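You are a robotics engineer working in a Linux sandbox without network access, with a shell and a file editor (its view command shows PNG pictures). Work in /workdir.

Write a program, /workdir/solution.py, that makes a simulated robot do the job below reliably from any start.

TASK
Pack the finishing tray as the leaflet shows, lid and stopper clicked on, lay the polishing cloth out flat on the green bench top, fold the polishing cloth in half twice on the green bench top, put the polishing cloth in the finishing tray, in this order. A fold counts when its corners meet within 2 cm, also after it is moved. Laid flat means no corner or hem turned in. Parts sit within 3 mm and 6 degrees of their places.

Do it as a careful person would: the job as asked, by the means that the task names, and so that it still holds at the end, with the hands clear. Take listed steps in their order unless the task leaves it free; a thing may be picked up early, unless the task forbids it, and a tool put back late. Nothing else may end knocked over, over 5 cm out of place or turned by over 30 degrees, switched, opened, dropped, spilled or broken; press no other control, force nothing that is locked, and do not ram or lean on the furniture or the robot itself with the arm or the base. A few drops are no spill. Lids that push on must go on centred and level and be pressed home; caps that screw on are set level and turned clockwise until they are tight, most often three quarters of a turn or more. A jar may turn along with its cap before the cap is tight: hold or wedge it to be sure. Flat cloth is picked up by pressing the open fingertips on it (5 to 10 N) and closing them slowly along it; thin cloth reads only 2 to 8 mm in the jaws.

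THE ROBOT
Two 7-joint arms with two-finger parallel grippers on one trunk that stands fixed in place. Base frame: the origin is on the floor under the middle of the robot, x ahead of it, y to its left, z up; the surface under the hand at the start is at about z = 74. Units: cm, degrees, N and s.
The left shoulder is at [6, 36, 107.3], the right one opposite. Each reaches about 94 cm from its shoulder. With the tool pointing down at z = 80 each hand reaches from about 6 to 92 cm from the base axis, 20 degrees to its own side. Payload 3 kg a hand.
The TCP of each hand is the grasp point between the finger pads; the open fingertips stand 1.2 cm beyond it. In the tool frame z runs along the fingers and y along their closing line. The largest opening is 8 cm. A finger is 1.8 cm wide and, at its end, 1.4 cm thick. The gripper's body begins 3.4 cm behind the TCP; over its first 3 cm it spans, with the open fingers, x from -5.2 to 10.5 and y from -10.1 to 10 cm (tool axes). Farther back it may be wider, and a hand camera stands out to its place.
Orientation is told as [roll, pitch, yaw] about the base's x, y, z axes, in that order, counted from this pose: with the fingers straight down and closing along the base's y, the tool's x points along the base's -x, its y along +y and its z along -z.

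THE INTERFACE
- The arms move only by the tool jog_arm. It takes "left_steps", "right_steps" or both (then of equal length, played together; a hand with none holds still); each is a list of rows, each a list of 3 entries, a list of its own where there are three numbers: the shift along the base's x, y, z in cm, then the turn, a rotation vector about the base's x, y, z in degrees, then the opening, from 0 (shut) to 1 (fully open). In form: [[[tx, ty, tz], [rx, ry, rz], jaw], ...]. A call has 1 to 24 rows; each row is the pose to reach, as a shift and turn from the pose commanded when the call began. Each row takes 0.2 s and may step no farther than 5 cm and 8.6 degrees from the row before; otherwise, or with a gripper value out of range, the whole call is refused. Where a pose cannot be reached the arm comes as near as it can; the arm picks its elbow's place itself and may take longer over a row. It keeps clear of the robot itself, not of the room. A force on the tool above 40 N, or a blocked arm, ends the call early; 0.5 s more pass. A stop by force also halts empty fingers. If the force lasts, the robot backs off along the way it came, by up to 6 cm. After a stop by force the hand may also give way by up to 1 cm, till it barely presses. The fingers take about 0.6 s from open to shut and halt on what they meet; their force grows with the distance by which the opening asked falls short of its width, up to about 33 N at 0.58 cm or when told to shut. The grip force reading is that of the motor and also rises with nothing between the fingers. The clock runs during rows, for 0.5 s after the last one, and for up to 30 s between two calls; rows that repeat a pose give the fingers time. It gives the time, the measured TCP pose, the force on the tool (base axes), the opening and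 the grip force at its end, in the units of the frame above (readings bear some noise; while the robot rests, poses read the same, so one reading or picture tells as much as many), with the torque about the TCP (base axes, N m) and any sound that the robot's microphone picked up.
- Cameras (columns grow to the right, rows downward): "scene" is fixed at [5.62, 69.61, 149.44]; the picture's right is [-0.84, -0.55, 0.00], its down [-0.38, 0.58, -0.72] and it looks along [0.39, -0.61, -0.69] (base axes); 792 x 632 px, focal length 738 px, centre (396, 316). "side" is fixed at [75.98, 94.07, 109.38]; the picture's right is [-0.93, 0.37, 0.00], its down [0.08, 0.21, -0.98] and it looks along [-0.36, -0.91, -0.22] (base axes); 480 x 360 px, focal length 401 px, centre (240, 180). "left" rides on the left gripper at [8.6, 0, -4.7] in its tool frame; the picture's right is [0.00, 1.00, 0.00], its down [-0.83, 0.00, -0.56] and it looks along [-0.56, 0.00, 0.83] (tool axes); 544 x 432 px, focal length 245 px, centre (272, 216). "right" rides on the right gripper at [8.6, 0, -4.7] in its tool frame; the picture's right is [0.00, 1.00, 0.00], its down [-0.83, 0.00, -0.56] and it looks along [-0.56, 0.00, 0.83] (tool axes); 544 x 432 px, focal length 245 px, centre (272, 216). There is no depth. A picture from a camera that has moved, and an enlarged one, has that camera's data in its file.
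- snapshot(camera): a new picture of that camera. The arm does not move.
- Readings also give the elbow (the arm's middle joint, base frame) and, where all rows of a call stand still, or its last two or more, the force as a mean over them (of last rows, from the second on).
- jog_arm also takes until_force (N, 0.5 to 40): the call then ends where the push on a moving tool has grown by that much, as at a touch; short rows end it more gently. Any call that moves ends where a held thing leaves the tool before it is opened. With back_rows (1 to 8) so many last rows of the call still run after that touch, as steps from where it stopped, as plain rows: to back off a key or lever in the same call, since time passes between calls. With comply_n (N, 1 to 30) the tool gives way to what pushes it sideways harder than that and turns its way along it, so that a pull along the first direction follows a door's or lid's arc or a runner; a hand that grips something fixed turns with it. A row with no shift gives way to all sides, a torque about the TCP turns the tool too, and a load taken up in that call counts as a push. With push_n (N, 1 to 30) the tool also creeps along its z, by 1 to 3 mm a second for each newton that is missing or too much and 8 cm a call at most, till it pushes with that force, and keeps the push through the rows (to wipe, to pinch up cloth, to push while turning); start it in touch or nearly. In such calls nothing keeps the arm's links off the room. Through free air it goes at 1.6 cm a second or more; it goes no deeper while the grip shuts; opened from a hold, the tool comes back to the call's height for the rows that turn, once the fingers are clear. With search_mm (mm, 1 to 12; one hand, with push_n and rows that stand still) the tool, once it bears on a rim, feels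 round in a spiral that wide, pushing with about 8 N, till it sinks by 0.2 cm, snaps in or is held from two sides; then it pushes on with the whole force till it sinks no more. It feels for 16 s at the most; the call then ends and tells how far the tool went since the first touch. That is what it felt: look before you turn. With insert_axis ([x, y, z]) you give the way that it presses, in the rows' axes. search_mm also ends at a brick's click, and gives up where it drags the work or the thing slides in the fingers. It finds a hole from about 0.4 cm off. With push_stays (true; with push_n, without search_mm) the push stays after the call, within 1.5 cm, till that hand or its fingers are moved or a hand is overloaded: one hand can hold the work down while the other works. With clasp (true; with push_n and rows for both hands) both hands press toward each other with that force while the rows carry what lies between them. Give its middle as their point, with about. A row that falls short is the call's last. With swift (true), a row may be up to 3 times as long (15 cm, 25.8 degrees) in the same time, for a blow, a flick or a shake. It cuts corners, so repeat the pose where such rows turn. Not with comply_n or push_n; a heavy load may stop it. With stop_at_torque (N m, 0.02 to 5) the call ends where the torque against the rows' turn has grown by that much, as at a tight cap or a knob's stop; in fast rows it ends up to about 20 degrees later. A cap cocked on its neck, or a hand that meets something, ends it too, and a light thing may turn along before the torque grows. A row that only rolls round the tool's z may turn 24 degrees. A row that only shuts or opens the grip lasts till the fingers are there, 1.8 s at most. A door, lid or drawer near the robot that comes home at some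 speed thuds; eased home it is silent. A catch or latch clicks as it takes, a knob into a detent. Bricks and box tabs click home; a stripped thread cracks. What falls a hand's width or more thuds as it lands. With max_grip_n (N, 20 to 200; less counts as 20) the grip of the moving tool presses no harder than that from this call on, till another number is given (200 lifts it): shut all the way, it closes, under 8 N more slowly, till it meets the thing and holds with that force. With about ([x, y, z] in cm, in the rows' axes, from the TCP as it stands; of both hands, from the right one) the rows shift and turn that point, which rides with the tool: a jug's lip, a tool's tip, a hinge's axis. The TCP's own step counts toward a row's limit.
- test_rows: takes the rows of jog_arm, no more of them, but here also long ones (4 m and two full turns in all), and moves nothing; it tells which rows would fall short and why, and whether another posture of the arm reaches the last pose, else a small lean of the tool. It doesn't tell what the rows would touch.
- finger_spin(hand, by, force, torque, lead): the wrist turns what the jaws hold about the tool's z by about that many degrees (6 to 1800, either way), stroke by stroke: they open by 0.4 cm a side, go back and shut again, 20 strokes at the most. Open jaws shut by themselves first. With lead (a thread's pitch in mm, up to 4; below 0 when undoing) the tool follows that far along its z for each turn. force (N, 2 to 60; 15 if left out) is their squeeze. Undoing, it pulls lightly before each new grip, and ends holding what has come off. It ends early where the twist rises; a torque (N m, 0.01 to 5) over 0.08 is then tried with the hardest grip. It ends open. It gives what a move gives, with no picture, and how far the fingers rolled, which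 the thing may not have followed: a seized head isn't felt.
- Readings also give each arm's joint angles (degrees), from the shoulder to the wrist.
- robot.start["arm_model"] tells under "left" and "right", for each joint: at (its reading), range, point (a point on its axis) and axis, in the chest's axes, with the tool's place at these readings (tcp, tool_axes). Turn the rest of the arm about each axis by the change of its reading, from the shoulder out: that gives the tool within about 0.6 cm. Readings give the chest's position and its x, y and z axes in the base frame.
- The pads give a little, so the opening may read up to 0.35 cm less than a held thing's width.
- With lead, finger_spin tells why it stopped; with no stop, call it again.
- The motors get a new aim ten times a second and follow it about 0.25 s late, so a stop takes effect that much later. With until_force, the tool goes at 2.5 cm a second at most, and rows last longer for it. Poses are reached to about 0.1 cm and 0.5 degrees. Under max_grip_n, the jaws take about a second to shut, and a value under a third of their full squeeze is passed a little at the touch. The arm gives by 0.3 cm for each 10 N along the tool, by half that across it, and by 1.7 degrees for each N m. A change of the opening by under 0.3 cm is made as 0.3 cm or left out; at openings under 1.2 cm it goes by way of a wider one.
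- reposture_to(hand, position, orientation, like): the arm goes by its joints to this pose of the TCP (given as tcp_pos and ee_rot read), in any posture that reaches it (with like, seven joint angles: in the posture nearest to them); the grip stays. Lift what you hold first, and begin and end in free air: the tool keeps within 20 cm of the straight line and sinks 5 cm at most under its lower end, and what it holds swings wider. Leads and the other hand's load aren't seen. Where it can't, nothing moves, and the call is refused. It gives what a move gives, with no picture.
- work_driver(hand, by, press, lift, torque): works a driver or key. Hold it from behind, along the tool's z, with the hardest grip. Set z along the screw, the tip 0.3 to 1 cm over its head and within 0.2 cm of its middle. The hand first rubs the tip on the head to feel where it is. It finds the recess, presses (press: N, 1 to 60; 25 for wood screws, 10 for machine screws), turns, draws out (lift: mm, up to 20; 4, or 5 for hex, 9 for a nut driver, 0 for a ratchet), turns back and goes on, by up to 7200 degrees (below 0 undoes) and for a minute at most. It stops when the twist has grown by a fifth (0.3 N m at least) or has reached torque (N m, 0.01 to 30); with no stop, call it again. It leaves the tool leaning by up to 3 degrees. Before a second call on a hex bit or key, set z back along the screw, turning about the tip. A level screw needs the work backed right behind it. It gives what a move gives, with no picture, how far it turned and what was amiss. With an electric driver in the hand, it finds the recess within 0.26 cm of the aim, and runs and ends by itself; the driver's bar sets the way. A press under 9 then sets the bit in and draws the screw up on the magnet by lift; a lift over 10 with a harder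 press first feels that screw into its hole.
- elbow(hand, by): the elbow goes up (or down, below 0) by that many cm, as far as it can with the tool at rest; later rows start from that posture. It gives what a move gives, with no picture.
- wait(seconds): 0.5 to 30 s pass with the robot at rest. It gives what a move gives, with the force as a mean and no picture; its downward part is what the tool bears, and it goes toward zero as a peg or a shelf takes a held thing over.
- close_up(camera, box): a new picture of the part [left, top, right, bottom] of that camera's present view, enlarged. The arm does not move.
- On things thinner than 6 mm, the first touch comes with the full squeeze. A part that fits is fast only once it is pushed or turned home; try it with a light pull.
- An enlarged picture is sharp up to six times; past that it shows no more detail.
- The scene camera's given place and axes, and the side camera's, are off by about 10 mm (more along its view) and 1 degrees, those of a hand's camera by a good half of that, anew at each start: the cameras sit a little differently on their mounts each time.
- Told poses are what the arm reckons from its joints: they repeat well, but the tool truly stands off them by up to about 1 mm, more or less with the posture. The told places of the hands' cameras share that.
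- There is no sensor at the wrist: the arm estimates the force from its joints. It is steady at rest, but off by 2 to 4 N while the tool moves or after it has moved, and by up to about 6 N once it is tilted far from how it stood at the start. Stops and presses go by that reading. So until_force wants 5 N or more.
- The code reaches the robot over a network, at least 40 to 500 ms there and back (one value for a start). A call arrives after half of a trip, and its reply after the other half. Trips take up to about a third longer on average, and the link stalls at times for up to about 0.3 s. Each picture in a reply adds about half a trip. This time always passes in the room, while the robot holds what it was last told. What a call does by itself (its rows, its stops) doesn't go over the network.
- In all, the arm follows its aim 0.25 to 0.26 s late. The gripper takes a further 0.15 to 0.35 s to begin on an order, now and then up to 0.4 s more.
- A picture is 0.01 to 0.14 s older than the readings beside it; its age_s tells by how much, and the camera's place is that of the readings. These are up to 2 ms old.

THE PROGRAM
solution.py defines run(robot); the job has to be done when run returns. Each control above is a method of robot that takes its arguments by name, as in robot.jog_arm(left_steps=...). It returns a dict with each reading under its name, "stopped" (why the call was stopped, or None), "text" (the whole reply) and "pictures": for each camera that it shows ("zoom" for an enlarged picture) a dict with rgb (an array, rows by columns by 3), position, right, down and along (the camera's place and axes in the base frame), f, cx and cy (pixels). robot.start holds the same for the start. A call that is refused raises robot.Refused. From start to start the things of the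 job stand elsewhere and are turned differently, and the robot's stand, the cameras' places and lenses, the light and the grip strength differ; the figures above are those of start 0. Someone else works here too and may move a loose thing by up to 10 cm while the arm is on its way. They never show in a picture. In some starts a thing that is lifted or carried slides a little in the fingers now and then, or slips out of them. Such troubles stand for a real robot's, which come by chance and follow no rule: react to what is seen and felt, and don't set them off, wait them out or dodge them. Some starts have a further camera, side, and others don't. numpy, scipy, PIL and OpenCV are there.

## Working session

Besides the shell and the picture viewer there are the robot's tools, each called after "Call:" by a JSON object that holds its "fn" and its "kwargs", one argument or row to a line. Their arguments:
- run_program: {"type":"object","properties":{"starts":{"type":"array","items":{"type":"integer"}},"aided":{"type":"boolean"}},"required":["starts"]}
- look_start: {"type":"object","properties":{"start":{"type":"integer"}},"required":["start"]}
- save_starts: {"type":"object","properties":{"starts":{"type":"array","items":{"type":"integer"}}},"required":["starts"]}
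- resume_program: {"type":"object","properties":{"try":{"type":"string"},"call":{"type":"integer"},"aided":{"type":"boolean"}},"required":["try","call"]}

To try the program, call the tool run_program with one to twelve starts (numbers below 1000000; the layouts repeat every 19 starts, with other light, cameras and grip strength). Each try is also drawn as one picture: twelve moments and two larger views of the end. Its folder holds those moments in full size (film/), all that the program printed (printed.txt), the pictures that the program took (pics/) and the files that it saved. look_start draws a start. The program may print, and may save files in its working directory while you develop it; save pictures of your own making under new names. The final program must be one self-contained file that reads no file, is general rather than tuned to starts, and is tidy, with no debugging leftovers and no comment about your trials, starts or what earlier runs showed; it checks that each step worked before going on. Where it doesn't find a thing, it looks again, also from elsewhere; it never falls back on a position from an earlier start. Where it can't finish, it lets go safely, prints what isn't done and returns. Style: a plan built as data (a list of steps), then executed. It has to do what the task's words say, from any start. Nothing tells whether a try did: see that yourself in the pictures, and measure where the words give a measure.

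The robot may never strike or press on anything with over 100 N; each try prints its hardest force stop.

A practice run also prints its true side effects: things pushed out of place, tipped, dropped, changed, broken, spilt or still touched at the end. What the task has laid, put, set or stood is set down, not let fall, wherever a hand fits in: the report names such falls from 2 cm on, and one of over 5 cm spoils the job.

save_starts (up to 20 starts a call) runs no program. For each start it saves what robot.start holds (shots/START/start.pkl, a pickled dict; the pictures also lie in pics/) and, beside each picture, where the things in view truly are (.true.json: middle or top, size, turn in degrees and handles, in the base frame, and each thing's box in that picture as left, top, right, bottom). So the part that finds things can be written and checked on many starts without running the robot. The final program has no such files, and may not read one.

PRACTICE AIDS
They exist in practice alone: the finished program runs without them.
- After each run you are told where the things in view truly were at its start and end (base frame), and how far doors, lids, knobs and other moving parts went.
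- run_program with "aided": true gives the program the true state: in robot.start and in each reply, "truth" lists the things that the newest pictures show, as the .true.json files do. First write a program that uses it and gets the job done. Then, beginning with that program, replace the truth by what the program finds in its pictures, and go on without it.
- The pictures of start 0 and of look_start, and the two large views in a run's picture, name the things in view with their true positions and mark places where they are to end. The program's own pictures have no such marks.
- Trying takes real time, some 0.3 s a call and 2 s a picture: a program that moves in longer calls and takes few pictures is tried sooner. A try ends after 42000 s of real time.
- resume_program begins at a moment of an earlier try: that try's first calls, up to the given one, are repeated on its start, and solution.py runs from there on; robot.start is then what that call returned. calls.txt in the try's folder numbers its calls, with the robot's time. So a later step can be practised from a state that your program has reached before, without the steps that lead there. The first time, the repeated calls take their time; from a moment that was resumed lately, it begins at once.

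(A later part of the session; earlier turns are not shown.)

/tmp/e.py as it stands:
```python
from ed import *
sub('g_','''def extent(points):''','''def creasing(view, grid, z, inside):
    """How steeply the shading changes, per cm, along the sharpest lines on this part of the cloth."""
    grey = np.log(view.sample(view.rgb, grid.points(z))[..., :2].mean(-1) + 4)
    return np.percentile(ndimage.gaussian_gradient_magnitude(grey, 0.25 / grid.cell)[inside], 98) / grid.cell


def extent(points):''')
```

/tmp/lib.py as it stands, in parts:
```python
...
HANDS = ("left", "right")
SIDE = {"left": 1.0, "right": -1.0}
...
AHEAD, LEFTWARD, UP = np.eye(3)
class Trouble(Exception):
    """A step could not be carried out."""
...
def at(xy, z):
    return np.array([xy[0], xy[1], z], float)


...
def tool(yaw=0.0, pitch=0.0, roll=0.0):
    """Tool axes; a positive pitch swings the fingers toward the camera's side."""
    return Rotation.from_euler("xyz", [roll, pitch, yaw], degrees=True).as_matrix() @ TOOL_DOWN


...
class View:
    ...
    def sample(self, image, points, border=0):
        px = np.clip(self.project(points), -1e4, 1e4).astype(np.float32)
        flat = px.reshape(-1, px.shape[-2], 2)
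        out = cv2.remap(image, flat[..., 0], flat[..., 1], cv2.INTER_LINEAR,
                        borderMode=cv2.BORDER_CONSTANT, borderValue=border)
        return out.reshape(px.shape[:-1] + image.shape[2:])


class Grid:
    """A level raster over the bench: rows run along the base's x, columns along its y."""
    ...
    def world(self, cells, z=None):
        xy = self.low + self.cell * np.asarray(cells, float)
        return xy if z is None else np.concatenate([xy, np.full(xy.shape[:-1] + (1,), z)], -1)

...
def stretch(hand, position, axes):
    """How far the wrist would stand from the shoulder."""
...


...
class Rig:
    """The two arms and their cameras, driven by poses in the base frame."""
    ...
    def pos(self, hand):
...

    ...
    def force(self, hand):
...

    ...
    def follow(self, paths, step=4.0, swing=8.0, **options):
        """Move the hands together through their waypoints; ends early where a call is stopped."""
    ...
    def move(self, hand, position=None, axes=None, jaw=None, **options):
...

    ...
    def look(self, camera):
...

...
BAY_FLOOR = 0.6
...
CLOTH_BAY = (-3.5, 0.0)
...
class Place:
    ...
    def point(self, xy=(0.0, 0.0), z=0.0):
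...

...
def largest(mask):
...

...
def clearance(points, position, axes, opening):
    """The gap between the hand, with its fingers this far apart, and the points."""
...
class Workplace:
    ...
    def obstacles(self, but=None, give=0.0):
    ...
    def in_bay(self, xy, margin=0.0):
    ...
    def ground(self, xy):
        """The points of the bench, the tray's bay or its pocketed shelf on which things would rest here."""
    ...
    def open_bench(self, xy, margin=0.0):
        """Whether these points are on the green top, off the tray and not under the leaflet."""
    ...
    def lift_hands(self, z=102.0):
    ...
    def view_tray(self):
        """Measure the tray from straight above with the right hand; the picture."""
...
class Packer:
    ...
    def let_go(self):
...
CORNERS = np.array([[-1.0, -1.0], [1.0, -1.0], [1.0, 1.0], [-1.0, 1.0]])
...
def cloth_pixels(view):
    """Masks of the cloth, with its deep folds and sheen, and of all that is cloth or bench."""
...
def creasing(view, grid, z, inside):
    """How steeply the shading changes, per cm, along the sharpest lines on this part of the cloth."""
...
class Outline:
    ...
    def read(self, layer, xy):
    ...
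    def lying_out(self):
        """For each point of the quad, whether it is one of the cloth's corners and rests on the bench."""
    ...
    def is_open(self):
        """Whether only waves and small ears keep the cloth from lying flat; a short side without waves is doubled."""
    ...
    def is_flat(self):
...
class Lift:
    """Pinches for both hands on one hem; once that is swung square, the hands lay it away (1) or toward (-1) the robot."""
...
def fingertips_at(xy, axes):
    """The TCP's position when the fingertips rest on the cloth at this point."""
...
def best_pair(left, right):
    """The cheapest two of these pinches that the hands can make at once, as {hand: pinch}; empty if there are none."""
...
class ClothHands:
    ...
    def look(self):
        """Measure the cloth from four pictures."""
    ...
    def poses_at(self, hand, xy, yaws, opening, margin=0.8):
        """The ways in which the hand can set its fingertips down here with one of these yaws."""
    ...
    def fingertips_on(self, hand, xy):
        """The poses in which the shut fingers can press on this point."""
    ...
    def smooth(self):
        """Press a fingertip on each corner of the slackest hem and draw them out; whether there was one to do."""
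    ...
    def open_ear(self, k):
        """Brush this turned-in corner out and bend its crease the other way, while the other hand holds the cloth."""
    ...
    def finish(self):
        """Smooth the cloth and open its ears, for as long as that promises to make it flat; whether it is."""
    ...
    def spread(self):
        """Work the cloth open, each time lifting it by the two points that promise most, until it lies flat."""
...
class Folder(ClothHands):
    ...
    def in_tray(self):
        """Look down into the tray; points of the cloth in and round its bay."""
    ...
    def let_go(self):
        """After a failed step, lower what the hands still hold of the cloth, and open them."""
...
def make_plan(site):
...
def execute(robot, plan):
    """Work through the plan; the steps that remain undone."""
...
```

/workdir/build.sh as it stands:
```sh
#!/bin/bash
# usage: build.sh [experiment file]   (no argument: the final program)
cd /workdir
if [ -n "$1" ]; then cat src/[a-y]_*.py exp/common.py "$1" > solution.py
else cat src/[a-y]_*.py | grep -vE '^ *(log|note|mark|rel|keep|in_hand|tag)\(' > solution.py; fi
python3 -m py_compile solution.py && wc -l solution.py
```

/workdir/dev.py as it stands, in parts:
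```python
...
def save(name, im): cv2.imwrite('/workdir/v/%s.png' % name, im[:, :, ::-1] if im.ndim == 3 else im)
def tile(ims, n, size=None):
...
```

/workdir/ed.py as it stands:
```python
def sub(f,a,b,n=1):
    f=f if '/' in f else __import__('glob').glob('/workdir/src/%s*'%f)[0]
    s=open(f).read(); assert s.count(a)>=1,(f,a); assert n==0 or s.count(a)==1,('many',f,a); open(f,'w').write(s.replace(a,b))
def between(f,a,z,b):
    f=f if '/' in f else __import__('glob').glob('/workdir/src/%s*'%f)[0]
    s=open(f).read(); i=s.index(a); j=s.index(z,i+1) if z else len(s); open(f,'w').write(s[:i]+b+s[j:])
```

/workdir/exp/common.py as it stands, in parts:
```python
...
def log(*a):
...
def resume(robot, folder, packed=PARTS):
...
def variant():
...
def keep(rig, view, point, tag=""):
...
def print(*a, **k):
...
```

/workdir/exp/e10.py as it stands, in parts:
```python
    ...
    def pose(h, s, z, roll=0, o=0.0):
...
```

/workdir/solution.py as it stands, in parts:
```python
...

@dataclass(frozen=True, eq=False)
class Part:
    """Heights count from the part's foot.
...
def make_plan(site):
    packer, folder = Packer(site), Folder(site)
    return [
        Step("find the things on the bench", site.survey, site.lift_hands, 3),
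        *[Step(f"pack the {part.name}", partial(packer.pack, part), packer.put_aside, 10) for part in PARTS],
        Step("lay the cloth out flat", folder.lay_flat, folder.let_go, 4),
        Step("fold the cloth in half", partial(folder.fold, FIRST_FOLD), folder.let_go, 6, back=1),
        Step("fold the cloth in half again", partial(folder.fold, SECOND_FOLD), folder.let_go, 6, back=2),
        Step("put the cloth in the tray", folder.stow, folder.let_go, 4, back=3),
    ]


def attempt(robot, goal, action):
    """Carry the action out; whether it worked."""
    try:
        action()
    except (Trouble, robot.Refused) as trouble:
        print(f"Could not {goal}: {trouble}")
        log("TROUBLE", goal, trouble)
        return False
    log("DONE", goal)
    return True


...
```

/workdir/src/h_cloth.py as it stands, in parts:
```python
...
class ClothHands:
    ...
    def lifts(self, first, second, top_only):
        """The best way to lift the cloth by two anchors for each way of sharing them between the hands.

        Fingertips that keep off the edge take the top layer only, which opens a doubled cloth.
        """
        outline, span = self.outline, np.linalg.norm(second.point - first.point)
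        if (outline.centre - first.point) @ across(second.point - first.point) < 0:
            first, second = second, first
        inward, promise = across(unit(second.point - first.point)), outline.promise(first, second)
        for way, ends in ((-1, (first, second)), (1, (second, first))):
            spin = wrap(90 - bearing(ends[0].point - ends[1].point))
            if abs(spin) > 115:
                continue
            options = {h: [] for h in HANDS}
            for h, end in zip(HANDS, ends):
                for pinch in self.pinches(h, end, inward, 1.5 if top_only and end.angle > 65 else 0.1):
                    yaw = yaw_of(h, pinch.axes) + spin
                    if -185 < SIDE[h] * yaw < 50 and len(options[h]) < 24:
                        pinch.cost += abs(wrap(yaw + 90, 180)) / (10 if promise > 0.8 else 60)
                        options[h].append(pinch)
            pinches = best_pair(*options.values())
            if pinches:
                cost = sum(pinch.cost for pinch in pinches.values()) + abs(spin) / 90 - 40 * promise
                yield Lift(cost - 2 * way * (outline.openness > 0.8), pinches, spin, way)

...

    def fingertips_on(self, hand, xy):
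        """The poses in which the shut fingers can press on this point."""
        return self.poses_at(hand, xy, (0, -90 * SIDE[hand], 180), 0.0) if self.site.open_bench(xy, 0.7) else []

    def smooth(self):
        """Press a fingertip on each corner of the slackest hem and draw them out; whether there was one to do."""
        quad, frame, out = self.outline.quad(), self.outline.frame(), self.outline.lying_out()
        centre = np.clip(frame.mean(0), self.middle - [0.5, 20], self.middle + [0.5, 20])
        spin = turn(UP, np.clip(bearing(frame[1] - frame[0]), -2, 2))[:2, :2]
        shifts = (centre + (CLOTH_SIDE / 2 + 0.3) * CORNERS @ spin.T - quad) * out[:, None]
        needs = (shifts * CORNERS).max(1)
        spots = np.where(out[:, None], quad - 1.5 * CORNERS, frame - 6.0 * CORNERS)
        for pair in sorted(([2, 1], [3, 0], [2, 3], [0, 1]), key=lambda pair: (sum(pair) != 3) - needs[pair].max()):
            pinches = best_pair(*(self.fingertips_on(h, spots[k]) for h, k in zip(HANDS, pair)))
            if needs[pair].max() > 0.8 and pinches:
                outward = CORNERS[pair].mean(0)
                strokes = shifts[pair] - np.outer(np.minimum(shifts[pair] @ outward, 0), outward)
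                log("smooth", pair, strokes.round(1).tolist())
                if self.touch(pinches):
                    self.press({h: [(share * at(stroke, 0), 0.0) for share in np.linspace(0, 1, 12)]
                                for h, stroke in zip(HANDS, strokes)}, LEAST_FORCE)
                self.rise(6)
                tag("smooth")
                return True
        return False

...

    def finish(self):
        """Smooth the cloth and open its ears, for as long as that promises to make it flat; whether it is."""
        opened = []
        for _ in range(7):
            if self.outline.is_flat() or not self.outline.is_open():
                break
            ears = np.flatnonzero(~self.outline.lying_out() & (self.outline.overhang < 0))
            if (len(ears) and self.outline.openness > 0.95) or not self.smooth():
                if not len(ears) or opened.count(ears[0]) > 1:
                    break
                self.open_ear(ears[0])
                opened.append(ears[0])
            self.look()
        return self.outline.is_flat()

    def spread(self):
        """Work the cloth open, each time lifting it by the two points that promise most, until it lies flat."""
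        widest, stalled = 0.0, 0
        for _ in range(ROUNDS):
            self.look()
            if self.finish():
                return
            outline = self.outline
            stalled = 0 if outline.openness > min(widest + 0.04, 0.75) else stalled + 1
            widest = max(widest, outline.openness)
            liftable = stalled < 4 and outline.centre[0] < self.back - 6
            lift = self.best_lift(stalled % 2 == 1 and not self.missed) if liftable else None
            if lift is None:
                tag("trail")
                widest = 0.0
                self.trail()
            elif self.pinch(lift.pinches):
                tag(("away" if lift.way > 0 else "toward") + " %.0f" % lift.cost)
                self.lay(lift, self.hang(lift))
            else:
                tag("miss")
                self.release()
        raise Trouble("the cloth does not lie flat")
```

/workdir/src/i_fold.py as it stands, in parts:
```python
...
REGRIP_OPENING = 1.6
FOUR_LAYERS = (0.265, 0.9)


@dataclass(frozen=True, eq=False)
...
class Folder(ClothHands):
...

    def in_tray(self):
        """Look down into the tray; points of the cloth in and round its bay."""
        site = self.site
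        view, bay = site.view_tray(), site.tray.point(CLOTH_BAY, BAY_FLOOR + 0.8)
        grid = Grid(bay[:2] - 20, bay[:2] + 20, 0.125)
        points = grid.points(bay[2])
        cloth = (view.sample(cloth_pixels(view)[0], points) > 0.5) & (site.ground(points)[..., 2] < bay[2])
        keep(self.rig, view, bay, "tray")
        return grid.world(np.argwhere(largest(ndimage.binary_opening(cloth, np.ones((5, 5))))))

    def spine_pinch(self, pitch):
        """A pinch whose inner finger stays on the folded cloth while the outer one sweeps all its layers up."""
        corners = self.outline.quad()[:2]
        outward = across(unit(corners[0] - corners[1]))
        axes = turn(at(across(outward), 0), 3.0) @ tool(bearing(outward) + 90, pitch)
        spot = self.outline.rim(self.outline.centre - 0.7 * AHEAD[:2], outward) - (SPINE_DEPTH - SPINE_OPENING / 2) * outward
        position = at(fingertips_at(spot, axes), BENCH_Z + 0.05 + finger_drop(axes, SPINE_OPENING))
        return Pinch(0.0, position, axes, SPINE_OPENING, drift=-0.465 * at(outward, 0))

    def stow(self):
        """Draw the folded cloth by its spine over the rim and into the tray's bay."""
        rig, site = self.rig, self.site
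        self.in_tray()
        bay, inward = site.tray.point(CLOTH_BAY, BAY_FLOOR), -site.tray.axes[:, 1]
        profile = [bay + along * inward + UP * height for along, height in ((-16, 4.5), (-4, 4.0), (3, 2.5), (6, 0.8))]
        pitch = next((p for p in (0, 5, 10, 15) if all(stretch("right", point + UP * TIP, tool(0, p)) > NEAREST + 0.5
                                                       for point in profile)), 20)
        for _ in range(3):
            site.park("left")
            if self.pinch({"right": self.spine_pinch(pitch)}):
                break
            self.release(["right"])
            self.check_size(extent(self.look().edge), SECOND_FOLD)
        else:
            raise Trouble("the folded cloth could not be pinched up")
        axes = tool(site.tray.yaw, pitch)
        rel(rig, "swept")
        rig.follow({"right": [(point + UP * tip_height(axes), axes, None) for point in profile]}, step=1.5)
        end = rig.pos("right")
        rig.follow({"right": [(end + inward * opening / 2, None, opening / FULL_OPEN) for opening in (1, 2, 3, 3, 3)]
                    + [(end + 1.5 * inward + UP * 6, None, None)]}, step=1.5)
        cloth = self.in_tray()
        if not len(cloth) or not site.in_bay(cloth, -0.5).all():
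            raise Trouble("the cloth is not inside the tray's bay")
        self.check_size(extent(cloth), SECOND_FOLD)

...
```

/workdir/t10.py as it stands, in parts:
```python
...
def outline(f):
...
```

```bash
cd /workdir && for f in runs/1[2-9]*/log.txt; do x=$(grep -o "passed its limit at [0-9]*" $f | awk '{print $5}' | tr '\n' ','); [ -n "$x" ] && echo -n "$(echo $f | sed 's/runs.//; s/_start/:/; s/.log.txt//') $x  "; done; echo; grep -n "stopped" exp/common.py | cut -c1-250; grep -h "force stops" runs/19*/printed.txt | head -2; cat /tmp/e.py | head -0; ls exp
```

```text
134:6 4,90,9,  135:5 4,  181:22 66,  181:27 40,40,45,40,  182:22 4,  191:39 55,  191:44 5,54,  191:46 4,  
21:              (r["stopped"] or "").replace("the force on the tool changed by as much as", "TOUCH")[:75], extra or "")
22:        if "until_force" in a and not r["stopped"] and "short" in r["text"]: log("TEXT", r["text"][:400].replace("\n", " "))
c1.py
c10.py
c11.py
c12.py
c13.py
c14.py
c2.py
c3.py
c4.py
c5.py
c6.py
c7.py
c8.py
c9.py
common.py
d1.py
e1.py
e10.py
e2.py
e3.py
e4.py
e5.py
e6.py
e7.py
e8.py
e9.py
f1.py
g1.py
g2.py
g3.py
k1.py
p1.py
r1.py
s1.py
s2.py
s3.py
```

```bash
cd /workdir && ls -t exp | head -16 | tr '\n' ' '; grep -l "stretch" exp/*.py | tr '\n' ' '; cat exp/$(ls -t $(grep -l "stretch" exp/[ecg][0-9]*.py) | head -1 | xargs basename) | cut -c1-220 | head -30; sed -n 8,21p exp/common.py | cut -c1-200
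```

```text
d1.py f1.py k1.py p1.py r1.py common.py e10.py e9.py e8.py e7.py e6.py e5.py c2.py e4.py e2.py e3.py exp/c4.py exp/e6.py exp/g2.py exp/g3.py import dataclasses
def sweepfold(ch, depth=3.0, off=0.5, roll=20.0, f=7.0, inset=1.5, tilt=3.0, w=4.6, lf=7.0):
    rig, o, site = ch.rig, ch.outline, ch.site; q = o.quad(); fold = SECOND_FOLD
    ends = [q[s].mean(0) for s in fold.sides]; line = unit(ends[0] - ends[1]); mid = np.mean(ends, 0)
    outward = -line
    axes = turn(at(across(outward), 0), tilt) @ tool(bearing(outward) - 90, 0)
    spot = o.rim(mid - off * fold.way, outward) - (depth - w / 2) * outward
    position = at(fingertips_at(spot, axes), BENCH_Z + 0.05 + finger_drop(axes, w))
    R = Pinch(0.0, position, axes, w, drift=-0.465 * at(outward, 0))
    log("stretch", stretch("right", position, axes))
    ok = ch.pinch({"right": R}, f)
    tips = rig.pos("right") + TIP * rig.axes("right")[:, 2]
    A = turn(at(across(outward), 0), roll) @ tool(bearing(outward) - 90, 0)
    rig.move("right", at(tips, BENCH_Z + 2.5) - TIP * A[:, 2], A, step=1.0)
    zoom(rig, tips, "swept", half=14); cloth_line(rig, "swept")
    R = Pinch(0, fingertips_at(tips[:2], A), A)
    AL = tool(bearing(-line), -20)
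    L = Pinch(0, fingertips_at(o.rim(mid, line) - inset * line, AL), AL, 4.6)
    log("apart", clearance(hand_points(L.position, L.axes), rig.pos("right"), A, 1.0), arms_apart((L.position, L.axes), (R.position, A)))
    h = "left"; jaw = L.opening / FULL_OPEN; wide = at(L.position[:2] + [0, 16], 98)
    rig.follow({h: [((rig.pos(h) + wide) / 2, between(h, rig.axes(h), AL, 0.5), jaw), (wide, AL, jaw), (L.position + [0, 10, 3], AL, jaw), (L.position + UP * 1.5, AL, jaw)]})
    log("short", rig.pos(h) - L.position)
    ch.take_tare(); rig.move(h, L.position + UP * 0.05, AL, step=0.3, until_force=6.0)
    ch.gather({h: L}, lf); log("pinched", rig.width("left"), rig.width("right"))
    pinches = {"left": L, "right": R}
    landing, pole = ch.landing(fold), at(across(fold.way), 0)
    centre = np.mean([p.position for p in pinches.values()], 0)
    spin = turn(UP, wrap(bearing(fold.way) + 90 - bearing(line), 180))
    def path(*profile):
        legs = {h: [] for h in HANDS}
_call = Rig.call
def _logged(self, name, **a):
    t0 = time.time()
    r = _call(self, name, **a)
    self.n = getattr(self, "n", 0) + 1
    if "truth" in r:
        old = getattr(self, "last_truth", list(self.robot.start.get("truth", [])))
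        self.last_truth = list({(t["name"], "top" in t): t for t in old + r["truth"]}.values())
    if name not in ("snapshot", "close_up", "test_rows"):
        hs = [h for h in HANDS if h + "_steps" in a or a.get("hand") == h] or HANDS
        extra = {k[:25]: v for k, v in r.items() if not k.startswith(("left", "right", "chest", "stop")) and k not in ("text", "truth", "pictures", "time_s")}
        log("#%d %s t=%.0f (%.0fs)" % (self.n, name.replace("jog_arm", ""), r.get("time_s", 0), time.time() - t0),
              *["%s %s %s w%.2f F%s e%.0f" % (h[0], r[h + "_tcp_pos"], [round(v) for v in r[h + "_ee_rot"]], r[h + "_grip_width"], r[h + "_wrist_force"], lean(self, h)) for h in hs],
              (r["stopped"] or "").replace("the force on the tool changed by as much as", "TOUCH")[:75], extra or "")
```

```bash
cd /workdir && sed -i 's/"TOUCH")\[:75\]/"TOUCH")[:82]/' exp/common.py && cat > exp/d2.py <<'E'
def run(robot):
    rig = Rig(robot); h = "right"; rig.last_truth = []
    for xy, yaw, pitch in (((30.2, -18), 87, 30), ((35.4, -15), 90, 15), ((30, -17), 0, 0), ((31, -12), 21, 14)):
        axes = tool(yaw, pitch); p = fingertips_at(np.array(xy), axes); out = ["s%.0f" % stretch(h, p, axes)]
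        rig.follow({h: [(at(p, 98), axes, 0.52), (p + UP * 1.5, None, None)]}); out.append("tare %.1f" % rig.force(h)[2])
        for depth in (0.1, 0.2, 0.3, 0.4):
            rig.move(h, p + UP * 0.05, axes, 0.52, step=0.3)
            r = rig.follow({h: [(p - UP * (0.0 + depth) * min(1, (k + 1) / 3), None, w) for k, w in enumerate(np.r_[0.52, 0.52, 0.52, np.linspace(0.52, 0, 13), 0, 0, 0])]})
            out.append("| d%.1f z%.2f F%.1f %s" % (depth, rig.pos(h)[2] - p[2], rig.force(h)[2], (r["stopped"] or "")[60:82]))
            rig.move(h, p + UP * 1.5, axes, 0.52, step=0.5)
        print(*out); rig.move(h, at(p, 98))
E
./build.sh exp/d2.py
```

```text
2639 solution.py
```

Call:
{"fn": "run_program", "kwargs": {
  "starts": [45],
  "aided": true
}}

```text
start 45: the program ran to its end; ended at 137 s after 56 calls; force stops 7, the hardest at 48 N; side effects: none; picture: runs/193_start45/film.png
truly, at the start (base frame, cm): wax tin middle [29.3, -3.5, 76.0], turned -31.0 degrees; teak oil bottle middle [46.2, 30.6, 78.1], turned -26.0 degrees; cork rubbing block middle [35.7, 16.3, 75.8], turned -70.0 degrees; wax tin lid middle [26.8, 17.4, 74.6], turned 5.0 degrees; bottle stopper middle [38.8, -3.5, 75.2], turned 30.0 degrees; polishing cloth middle [60.0, 20.0, 75.9], its own corners [[54.3, 25.5, 74.1], [48.6, 17.0, 74.4], [67.7, 13.7, 74.1], [64.4, 28.4, 74.1]], 25% lying open; green bench top top [48.5, -10.0, 74.0], turned -90.0 degrees; finishing tray top [33.5, -43.0, 74.6], turned -90.0 degrees; leaflet middle [66.1, -18.1, 87.3], turned -93.0 degrees; finishing tray middle [37.0, -43.0, 75.4], turned -90.0 degrees
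truly, at the end (base frame, cm): wax tin middle [29.3, -3.5, 76.0], turned -31.0 degrees; teak oil bottle middle [46.2, 30.6, 78.1], turned -26.0 degrees; cork rubbing block middle [35.7, 16.3, 75.8], turned -70.0 degrees; wax tin lid middle [26.8, 17.4, 74.6], turned 5.0 degrees; bottle stopper middle [38.8, -3.5, 75.2], turned 30.0 degrees; polishing cloth middle [60.0, 20.0, 75.9], its own corners [[54.3, 25.5, 74.1], [48.6, 17.0, 74.4], [67.7, 13.7, 74.1], [64.4, 28.4, 74.1]], 25% lying open; green bench top top [48.5, -10.0, 74.0], turned -90.0 degrees; finishing tray top [33.5, -43.0, 74.6], turned -90.0 degrees; leaflet middle [66.1, -18.1, 87.3], turned -93.0 degrees; finishing tray middle [37.0, -43.0, 75.4], turned -90.0 degrees
s32 tare 0.7 | d0.1 z-0.06 F4.9  | d0.2 z-0.05 F8.4  | d0.3 z-0.04 F1.5  its limit at 48 N (th | d0.4 z-0.05 F5.4  its limit at 44 N (th
s33 tare 0.5 | d0.1 z-0.02 F2.1  its limit at 42 N (th | d0.2 z-0.05 F4.0  | d0.3 z-0.04 F1.8  its limit at 40 N (th | d0.4 z-0.05 F-0.4  its limit at 47 N (th
s25 tare -0.1 | d0.1 z-0.02 F1.2  | d0.2 z-0.03 F6.1  | d0.3 z-0.04 F12.3  | d0.4 z-0.04 F0.5  its limit at 48 N (th
s33 tare -0.2 | d0.1 z-0.03 F3.1  | d0.2 z-0.03 F2.6  | d0.3 z-0.02 F-1.5 its limit at 40 N (the | d0.4 z-0.04 F8.1
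```

```bash
cd /workdir && cat > /tmp/e.py <<'E'
from ed import *
sub('h_','''    def fingertips_on(self, hand, xy):
        """The poses in which the shut fingers can press on this point."""
        return self.poses_at(hand, xy, (0, -90 * SIDE[hand], 180), 0.0) if self.site.open_bench(xy, 0.7) else []
''','''    def fingertips_on(self, hand, xy, stroke=(0.0, 0.0)):
        """The poses in which the shut fingers can press on this point and make this stroke from it."""
        poses = self.poses_at(hand, xy, (0, -90 * SIDE[hand], 180), 0.0) if self.site.open_bench(xy, 0.7) else []
        return [pose for pose in poses if clearance(self.site.obstacles(), pose.position + at(stroke, 0), pose.axes, 0.0) > 0.2]
''')
sub('h_','''            pinches = best_pair(*(self.fingertips_on(h, spots[k]) for h, k in zip(HANDS, pair)))
            if needs[pair].max() > 0.8 and pinches:
                outward = CORNERS[pair].mean(0)
                strokes = shifts[pair] - np.outer(np.minimum(shifts[pair] @ outward, 0), outward)
''','''            outward = CORNERS[pair].mean(0)
            strokes = shifts[pair] - np.outer(np.minimum(shifts[pair] @ outward, 0), outward)
            pinches = best_pair(*map(self.fingertips_on, HANDS, spots[pair], strokes))
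            if needs[pair].max() > 0.8 and pinches:
''')
between('h_','    def finish(self):','    def spread(self):','''    def finish(self):
        """Smooth the cloth and open its ears, for as long as that makes it flatter; whether it is flat."""
        opened, shares = [], [self.outline.openness]
        while len(shares) < 9 and self.outline.is_open() and not self.outline.is_flat():
            ears = np.flatnonzero(~self.outline.lying_out() & (self.outline.overhang < 0))
            futile = len(shares) > 2 and max(shares[-2:]) < max(shares[:-2]) + 0.01
            if futile or (len(ears) and shares[-1] > 0.95) or not self.smooth():
                if not len(ears) or opened.count(ears[0]) > 1 or shares[-1] < 0.93:
                    break
                self.open_ear(ears[0])
                opened.append(ears[0])
            shares.append(self.look().openness)
        return self.outline.is_flat()

''')
sub('h_','yield Lift(cost - 2 * way * (outline.openness > 0.8), pinches, spin, way)','yield Lift(cost - 3.5 * way * (outline.openness > 0.7 and promise > 0.75), pinches, spin, way)')
between('i_','    def in_tray(self):','    def spine_pinch','''    def in_tray(self):
        """Look down into the tray; points of the cloth in and round its bay, and whether it shows a pleat."""
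        site = self.site
        view, bay = site.view_tray(), site.tray.point(CLOTH_BAY, BAY_FLOOR + 0.8)
        grid = Grid(bay[:2] - 20, bay[:2] + 20, 0.125)
        points = grid.points(bay[2])
        cloth = (view.sample(cloth_pixels(view)[0], points) > 0.5) & (site.ground(points)[..., 2] < bay[2])
        cloth = largest(ndimage.binary_opening(cloth, np.ones((5, 5))))
        inner = ndimage.distance_transform_edt(cloth) * grid.cell > 1.2
        keep(self.rig, view, bay, "tray")
        log("creasing", inner.any() and creasing(view, grid, bay[2], inner))
        return grid.world(np.argwhere(cloth)), inner.any() and creasing(view, grid, bay[2], inner) > PLEAT

''')
sub('i_','''        cloth = self.in_tray()
        if not len(cloth) or not site.in_bay(cloth, -0.5).all():
            raise Trouble("the cloth is not inside the tray's bay")
''','''        cloth, pleated = self.in_tray()
        if pleated or not len(cloth) or not site.in_bay(cloth, -0.5).all():
            raise Trouble("the cloth does not lie smoothly in the tray's bay")
''')
sub('i_','            cloth = self.in_tray()\n','            cloth, _ = self.in_tray()\n')
sub('i_','FOUR_LAYERS = (0.265, 0.9)\n','FOUR_LAYERS = (0.265, 0.9)\nPLEAT = 0.22\n')
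E
./py /tmp/e.py; cat > exp/d3.py <<'E'
ROUNDS = 2
def run(robot):
    folder, drop = eval(open("/workdir/cases.txt").read())[variant()]
    rig, site, pk = resume(robot, folder)
    plan = make_plan(site); ch = plan[6].let_go.__self__; ch.where = ch.middle
    follow = rig.follow
    def sabotage(paths, **k):
        p = paths.get("right", [])
        if len(p) == 4 and k.get("step") == 1.5 and drop is not None:
            rig.follow = follow; mid = p[0][0] + drop * (p[1][0] - p[0][0])
            follow({"right": [p[0], (mid, p[0][1], None), (None, None, 0.3), (None, None, 0.3), (mid + UP * 2, None, 0.3), (None, None, 0.0)] + p[2:]}, **k)
            log("DROPPED"); return rig.state
        return follow(paths, **k)
    rig.follow = sabotage
    try:
        ch.look(); plan[6].tries = 1; plan[9].tries = 1
        if execute(robot, plan[9:]): execute(robot, plan[6:7])
        site.lift_hands()
    except Exception as e:
        print(traceback.format_exc()[-600:]); log("FAILED", repr(e))
E
echo '[("191_start41",0.95),("191_start45",None)]' > cases.txt; echo 0 > variant.txt; ./build.sh exp/d3.py
```

```text
2652 solution.py
```

Call:
{"fn": "resume_program", "kwargs": {
  "try": "191_start41",
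  "call": 356,
  "aided": true
}}

```text
start 41: the program ran to its end; ended at 990 s after 87 calls; force stops 0; side effects: none; picture: runs/194_start41/film.png
truly, at the start (base frame, cm): wax tin middle [41.2, 6.1, 76.0], turned 160.0 degrees; teak oil bottle middle [45.6, 40.6, 78.1], turned 82.0 degrees; cork rubbing block middle [51.9, 17.8, 75.8], turned -124.0 degrees; wax tin lid middle [42.4, 29.3, 74.6], turned 56.0 degrees; bottle stopper middle [53.4, 28.2, 75.2], turned 14.0 degrees; polishing cloth middle [76.8, 24.9, 76.0], its own corners [[70.1, 29.3, 74.1], [67.7, 19.9, 74.3], [84.4, 24.3, 74.2], [84.1, 32.9, 74.7]], 23% lying open; green bench top top [63.5, -5.0, 74.0], turned -90.0 degrees; finishing tray top [48.5, -38.0, 74.6], turned -90.0 degrees; leaflet middle [79.2, -12.7, 87.3], turned -92.0 degrees; finishing tray middle [52.0, -38.0, 75.4], turned -90.0 degrees
truly, at the end (base frame, cm): wax tin middle [63.0, -30.9, 77.2], turned 154.0 degrees; teak oil bottle middle [63.0, -38.6, 79.3], turned 27.0 degrees; cork rubbing block middle [62.8, -46.0, 77.0], turned -91.0 degrees; wax tin lid middle [63.0, -30.9, 79.0], turned -55.0 degrees; bottle stopper middle [63.0, -38.6, 83.4], turned -24.0 degrees; polishing cloth middle [48.0, -2.9, 74.5], its own corners [[67.6, 8.6, 74.4], [54.4, -20.3, 74.1], [41.5, -16.3, 74.2], [35.6, 15.7, 74.1]], 72% lying open; green bench top top [63.5, -5.0, 74.0], turned -90.0 degrees; finishing tray top [48.3, -38.1, 74.6], turned -91.0 degrees; finishing tray middle [51.8, -38.2, 75.4], turned -91.0 degrees; leaflet middle [79.2, -12.7, 87.3], turned -92.0 degrees
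```

Call:
{"fn": "resume_program", "kwargs": {
  "try": "191_start45",
  "call": 672,
  "aided": true
}}

```text
start 45: the program ran to its end; ended at 1434 s after 23 calls; force stops 0; side effects: none; picture: runs/195_start45/film.png
truly, at the start (base frame, cm): wax tin middle [29.3, -3.5, 76.0], turned -31.0 degrees; teak oil bottle middle [46.2, 30.6, 78.1], turned -26.0 degrees; cork rubbing block middle [35.7, 16.3, 75.8], turned -70.0 degrees; wax tin lid middle [26.8, 17.4, 74.6], turned 5.0 degrees; bottle stopper middle [38.8, -3.5, 75.2], turned 30.0 degrees; polishing cloth middle [60.0, 20.0, 75.9], its own corners [[54.3, 25.5, 74.1], [48.6, 17.0, 74.4], [67.7, 13.7, 74.1], [64.4, 28.4, 74.1]], 25% lying open; green bench top top [48.5, -10.0, 74.0], turned -90.0 degrees; finishing tray top [33.5, -43.0, 74.6], turned -90.0 degrees; leaflet middle [66.1, -18.1, 87.3], turned -93.0 degrees; finishing tray middle [37.0, -43.0, 75.4], turned -90.0 degrees
truly, at the end (base frame, cm): wax tin middle [48.1, -35.5, 77.2], turned -65.0 degrees; teak oil bottle middle [48.1, -43.3, 79.3], turned -69.0 degrees; cork rubbing block middle [48.1, -50.7, 77.0], turned -90.0 degrees; wax tin lid middle [48.1, -35.5, 79.0], turned 7.0 degrees; bottle stopper middle [48.1, -43.3, 83.4], turned -157.0 degrees; polishing cloth middle [33.7, -42.5, 74.9], its own corners [[26.6, -33.9, 74.8], [26.4, -34.0, 74.7], [26.3, -34.7, 74.7], [27.0, -34.2, 75.0]], 26% lying open; green bench top top [48.5, -10.0, 74.0], turned -90.0 degrees; finishing tray top [33.5, -43.0, 74.6], turned -90.0 degrees; finishing tray middle [37.0, -43.0, 75.4], turned -90.0 degrees; water bottle middle [36.0, 87.5, 105.4], turned 0.0 degrees; leaflet middle [66.1, -18.1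, 87.3], turned -93.0 degrees; box of wood screws middle [19.0, 87.5, 97.4], turned 0.0 degrees; double groove rail middle [46.0, -75.5, 75.1], turned 0.0 degrees; double groove rail middle [39.0, -75.5, 75.1], turned 0.0 degrees; single groove rail middle [32.0, -75.5, 75.1], turned 0.0 degrees
```

```bash
cd /workdir; ./brief.sh 2; grep -h creasing runs/19[45]*/log.txt | cut -c1-14| tr '\n' ' '; cat > allshots.py <<'E'
from dev import *
n=int(sys.argv[1]); s=1200//n
save('a',tile([cv2.imread(f)[:,:,::-1] for a in sys.argv[2:] for f in sorted(glob.glob('runs/%s*/shot_*.png'%a))],n,(s,s)))
E
./py allshots.py 7 194 195
```

```text
== 194_start41
1: .25 | tray spread 1.0 | tray spread 0.8 | 
  TROUBLE put the cloth in the tray the cloth does not lie smoothly in the tray's bay
   | tray spread 0.8 | 2: .17 | 3:away 0 .39 | 
  TROUBLE lay the cloth out flat the cloth does not lie flat
  
== 195_start45
1: .24 | tray spread 2.0 | tray spread 0.9 | excess [-0.08  0.54] | <PUT #7>
creasing False creasing 0.152 creasing 0.158 creasing False creasing 0.092 
```

View /workdir/v/a.png

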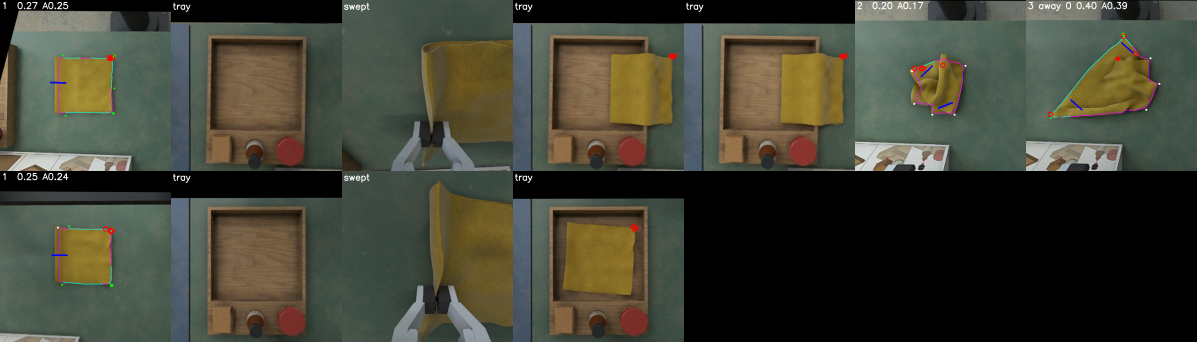

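```bash
cd /workdir && echo '[("191_start45",None),("191_start45",0.55)]' > cases.txt; echo 0 > variant.txt; sed -i 's/^ROUNDS = 2/ROUNDS = 3; PLEAT = 0/' exp/d3.py; ./build.sh exp/d3.py
```

```text
2652 solution.py
```

Call:
{"fn": "resume_program", "kwargs": {
  "try": "191_start45",
  "call": 672,
  "aided": true
}}

```text
start 45: the program ran to its end; ended at 1668 s after 116 calls; force stops 0; side effects: none; picture: runs/196_start45/film.png
truly, at the start (base frame, cm): wax tin middle [29.3, -3.5, 76.0], turned -31.0 degrees; teak oil bottle middle [46.2, 30.6, 78.1], turned -26.0 degrees; cork rubbing block middle [35.7, 16.3, 75.8], turned -70.0 degrees; wax tin lid middle [26.8, 17.4, 74.6], turned 5.0 degrees; bottle stopper middle [38.8, -3.5, 75.2], turned 30.0 degrees; polishing cloth middle [60.0, 20.0, 75.9], its own corners [[54.3, 25.5, 74.1], [48.6, 17.0, 74.4], [67.7, 13.7, 74.1], [64.4, 28.4, 74.1]], 25% lying open; green bench top top [48.5, -10.0, 74.0], turned -90.0 degrees; finishing tray top [33.5, -43.0, 74.6], turned -90.0 degrees; leaflet middle [66.1, -18.1, 87.3], turned -93.0 degrees; finishing tray middle [37.0, -43.0, 75.4], turned -90.0 degrees
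truly, at the end (base frame, cm): wax tin middle [48.1, -35.5, 77.2], turned -65.0 degrees; teak oil bottle middle [48.1, -43.3, 79.3], turned -69.0 degrees; cork rubbing block middle [48.1, -50.7, 77.0], turned -90.0 degrees; wax tin lid middle [48.1, -35.5, 79.0], turned 7.0 degrees; bottle stopper middle [48.1, -43.3, 83.4], turned -157.0 degrees; polishing cloth middle [39.3, 4.2, 74.6], its own corners [[23.8, -8.1, 74.1], [53.2, -10.1, 75.5], [46.0, -1.3, 74.6], [34.3, 15.3, 74.1]], 63% lying open; green bench top top [48.5, -10.0, 74.0], turned -90.0 degrees; finishing tray top [33.5, -43.0, 74.6], turned -90.0 degrees; leaflet middle [66.1, -18.1, 87.3], turned -93.0 degrees; finishing tray middle [37.0, -43.0, 75.4], turned -90.0 degrees
```

Call:
{"fn": "resume_program", "kwargs": {
  "try": "191_start45",
  "call": 672,
  "aided": true
}}

```text
start 45: the program ran to its end; ended at 1655 s after 131 calls; force stops 0; side effects: none; picture: runs/197_start45/film.png
truly, at the start (base frame, cm): wax tin middle [29.3, -3.5, 76.0], turned -31.0 degrees; teak oil bottle middle [46.2, 30.6, 78.1], turned -26.0 degrees; cork rubbing block middle [35.7, 16.3, 75.8], turned -70.0 degrees; wax tin lid middle [26.8, 17.4, 74.6], turned 5.0 degrees; bottle stopper middle [38.8, -3.5, 75.2], turned 30.0 degrees; polishing cloth middle [60.0, 20.0, 75.9], its own corners [[54.3, 25.5, 74.1], [48.6, 17.0, 74.4], [67.7, 13.7, 74.1], [64.4, 28.4, 74.1]], 25% lying open; green bench top top [48.5, -10.0, 74.0], turned -90.0 degrees; finishing tray top [33.5, -43.0, 74.6], turned -90.0 degrees; leaflet middle [66.1, -18.1, 87.3], turned -93.0 degrees; finishing tray middle [37.0, -43.0, 75.4], turned -90.0 degrees
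truly, at the end (base frame, cm): wax tin middle [48.1, -35.5, 77.2], turned -65.0 degrees; teak oil bottle middle [48.1, -43.3, 79.3], turned -69.0 degrees; cork rubbing block middle [48.1, -50.7, 77.0], turned -90.0 degrees; wax tin lid middle [48.1, -35.5, 79.0], turned 7.0 degrees; bottle stopper middle [48.1, -43.3, 83.4], turned -157.0 degrees; polishing cloth middle [38.6, 0.9, 74.1], its own corners [[54.6, 18.2, 74.1], [55.8, -15.1, 74.1], [22.7, -16.3, 74.5], [21.3, 16.5, 74.1]], 99% lying open; green bench top top [48.5, -10.0, 74.0], turned -90.0 degrees; finishing tray top [33.5, -43.0, 74.6], turned -90.0 degrees
```

```bash
cd /workdir; ./brief.sh 2; ./py allshots.py 8 196 197
```

```text
== 196_start45
1: .24 | tray spread 2.0 | tray spread 0.9 | 
  TROUBLE put the cloth in the tray the cloth does not lie smoothly in the tray's bay
   | tray spread 0.9 | 2: .23 | 3:away -7 .28 | 4:toward -9 .40 | 
  TROUBLE lay the cloth out flat the cloth does not lie flat
  
== 197_start45
1: .24 | tray spread 2.0 | tray spread 1.9 | 
  TROUBLE put the cloth in the tray the cloth does not lie smoothly in the tray's bay
   | tray spread 1.9 | 2: .26 | 3:away .58 | 4:toward .85 | 5:smooth .98 | 6:ear 1 .98 | 7:smooth .99 | <LAY #131>
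```

View /workdir/v/a.png

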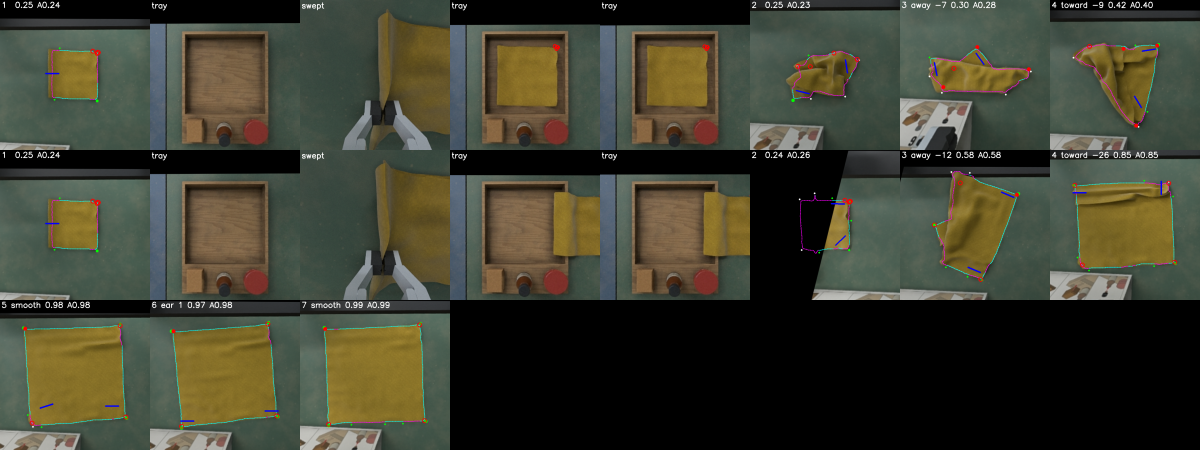

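```bash
cd /workdir && cat > /tmp/e.py <<'E'
from ed import *
sub('j_','except (Trouble, robot.Refused) as trouble:','except (Trouble, robot.Refused, *NOTHING_TO_MEASURE) as trouble:')
sub('j_','''@dataclass
class Step:''','''NOTHING_TO_MEASURE = (ValueError, IndexError, cv2.error)


@dataclass
class Step:''')
sub('j_','SECOND_FOLD), folder.let_go, 6,','SECOND_FOLD), folder.let_go, 10,')
E
./py /tmp/e.py; ./build.sh; python3 -m pyflakes solution.py 2>&1 | head; grep -nE "truth|log\(|pickle|open\(" solution.py | head; awk 'length>130' solution.py | wc -l; cp solution.py final_a.py
```

```text
2453 solution.py
python3.13: No module named pyflakes
338:    grey = np.log(view.sample(view.rgb[..., :2].astype(np.float32).mean(-1), points) + 8)
553:        smooth = np.log(cv2.GaussianBlur(view.rgb.astype(np.float32), (0, 0), blur) + 20)
1571:    greys = [np.log(view.rgb[..., :2].astype(np.float32).mean(-1) + 8) for view in views]
1586:    grey = np.log(view.sample(view.rgb, grid.points(z))[..., :2].mean(-1) + 4)
1752:    def is_open(self):
2151:        while len(shares) < 9 and self.outline.is_open() and not self.outline.is_flat():
6
```

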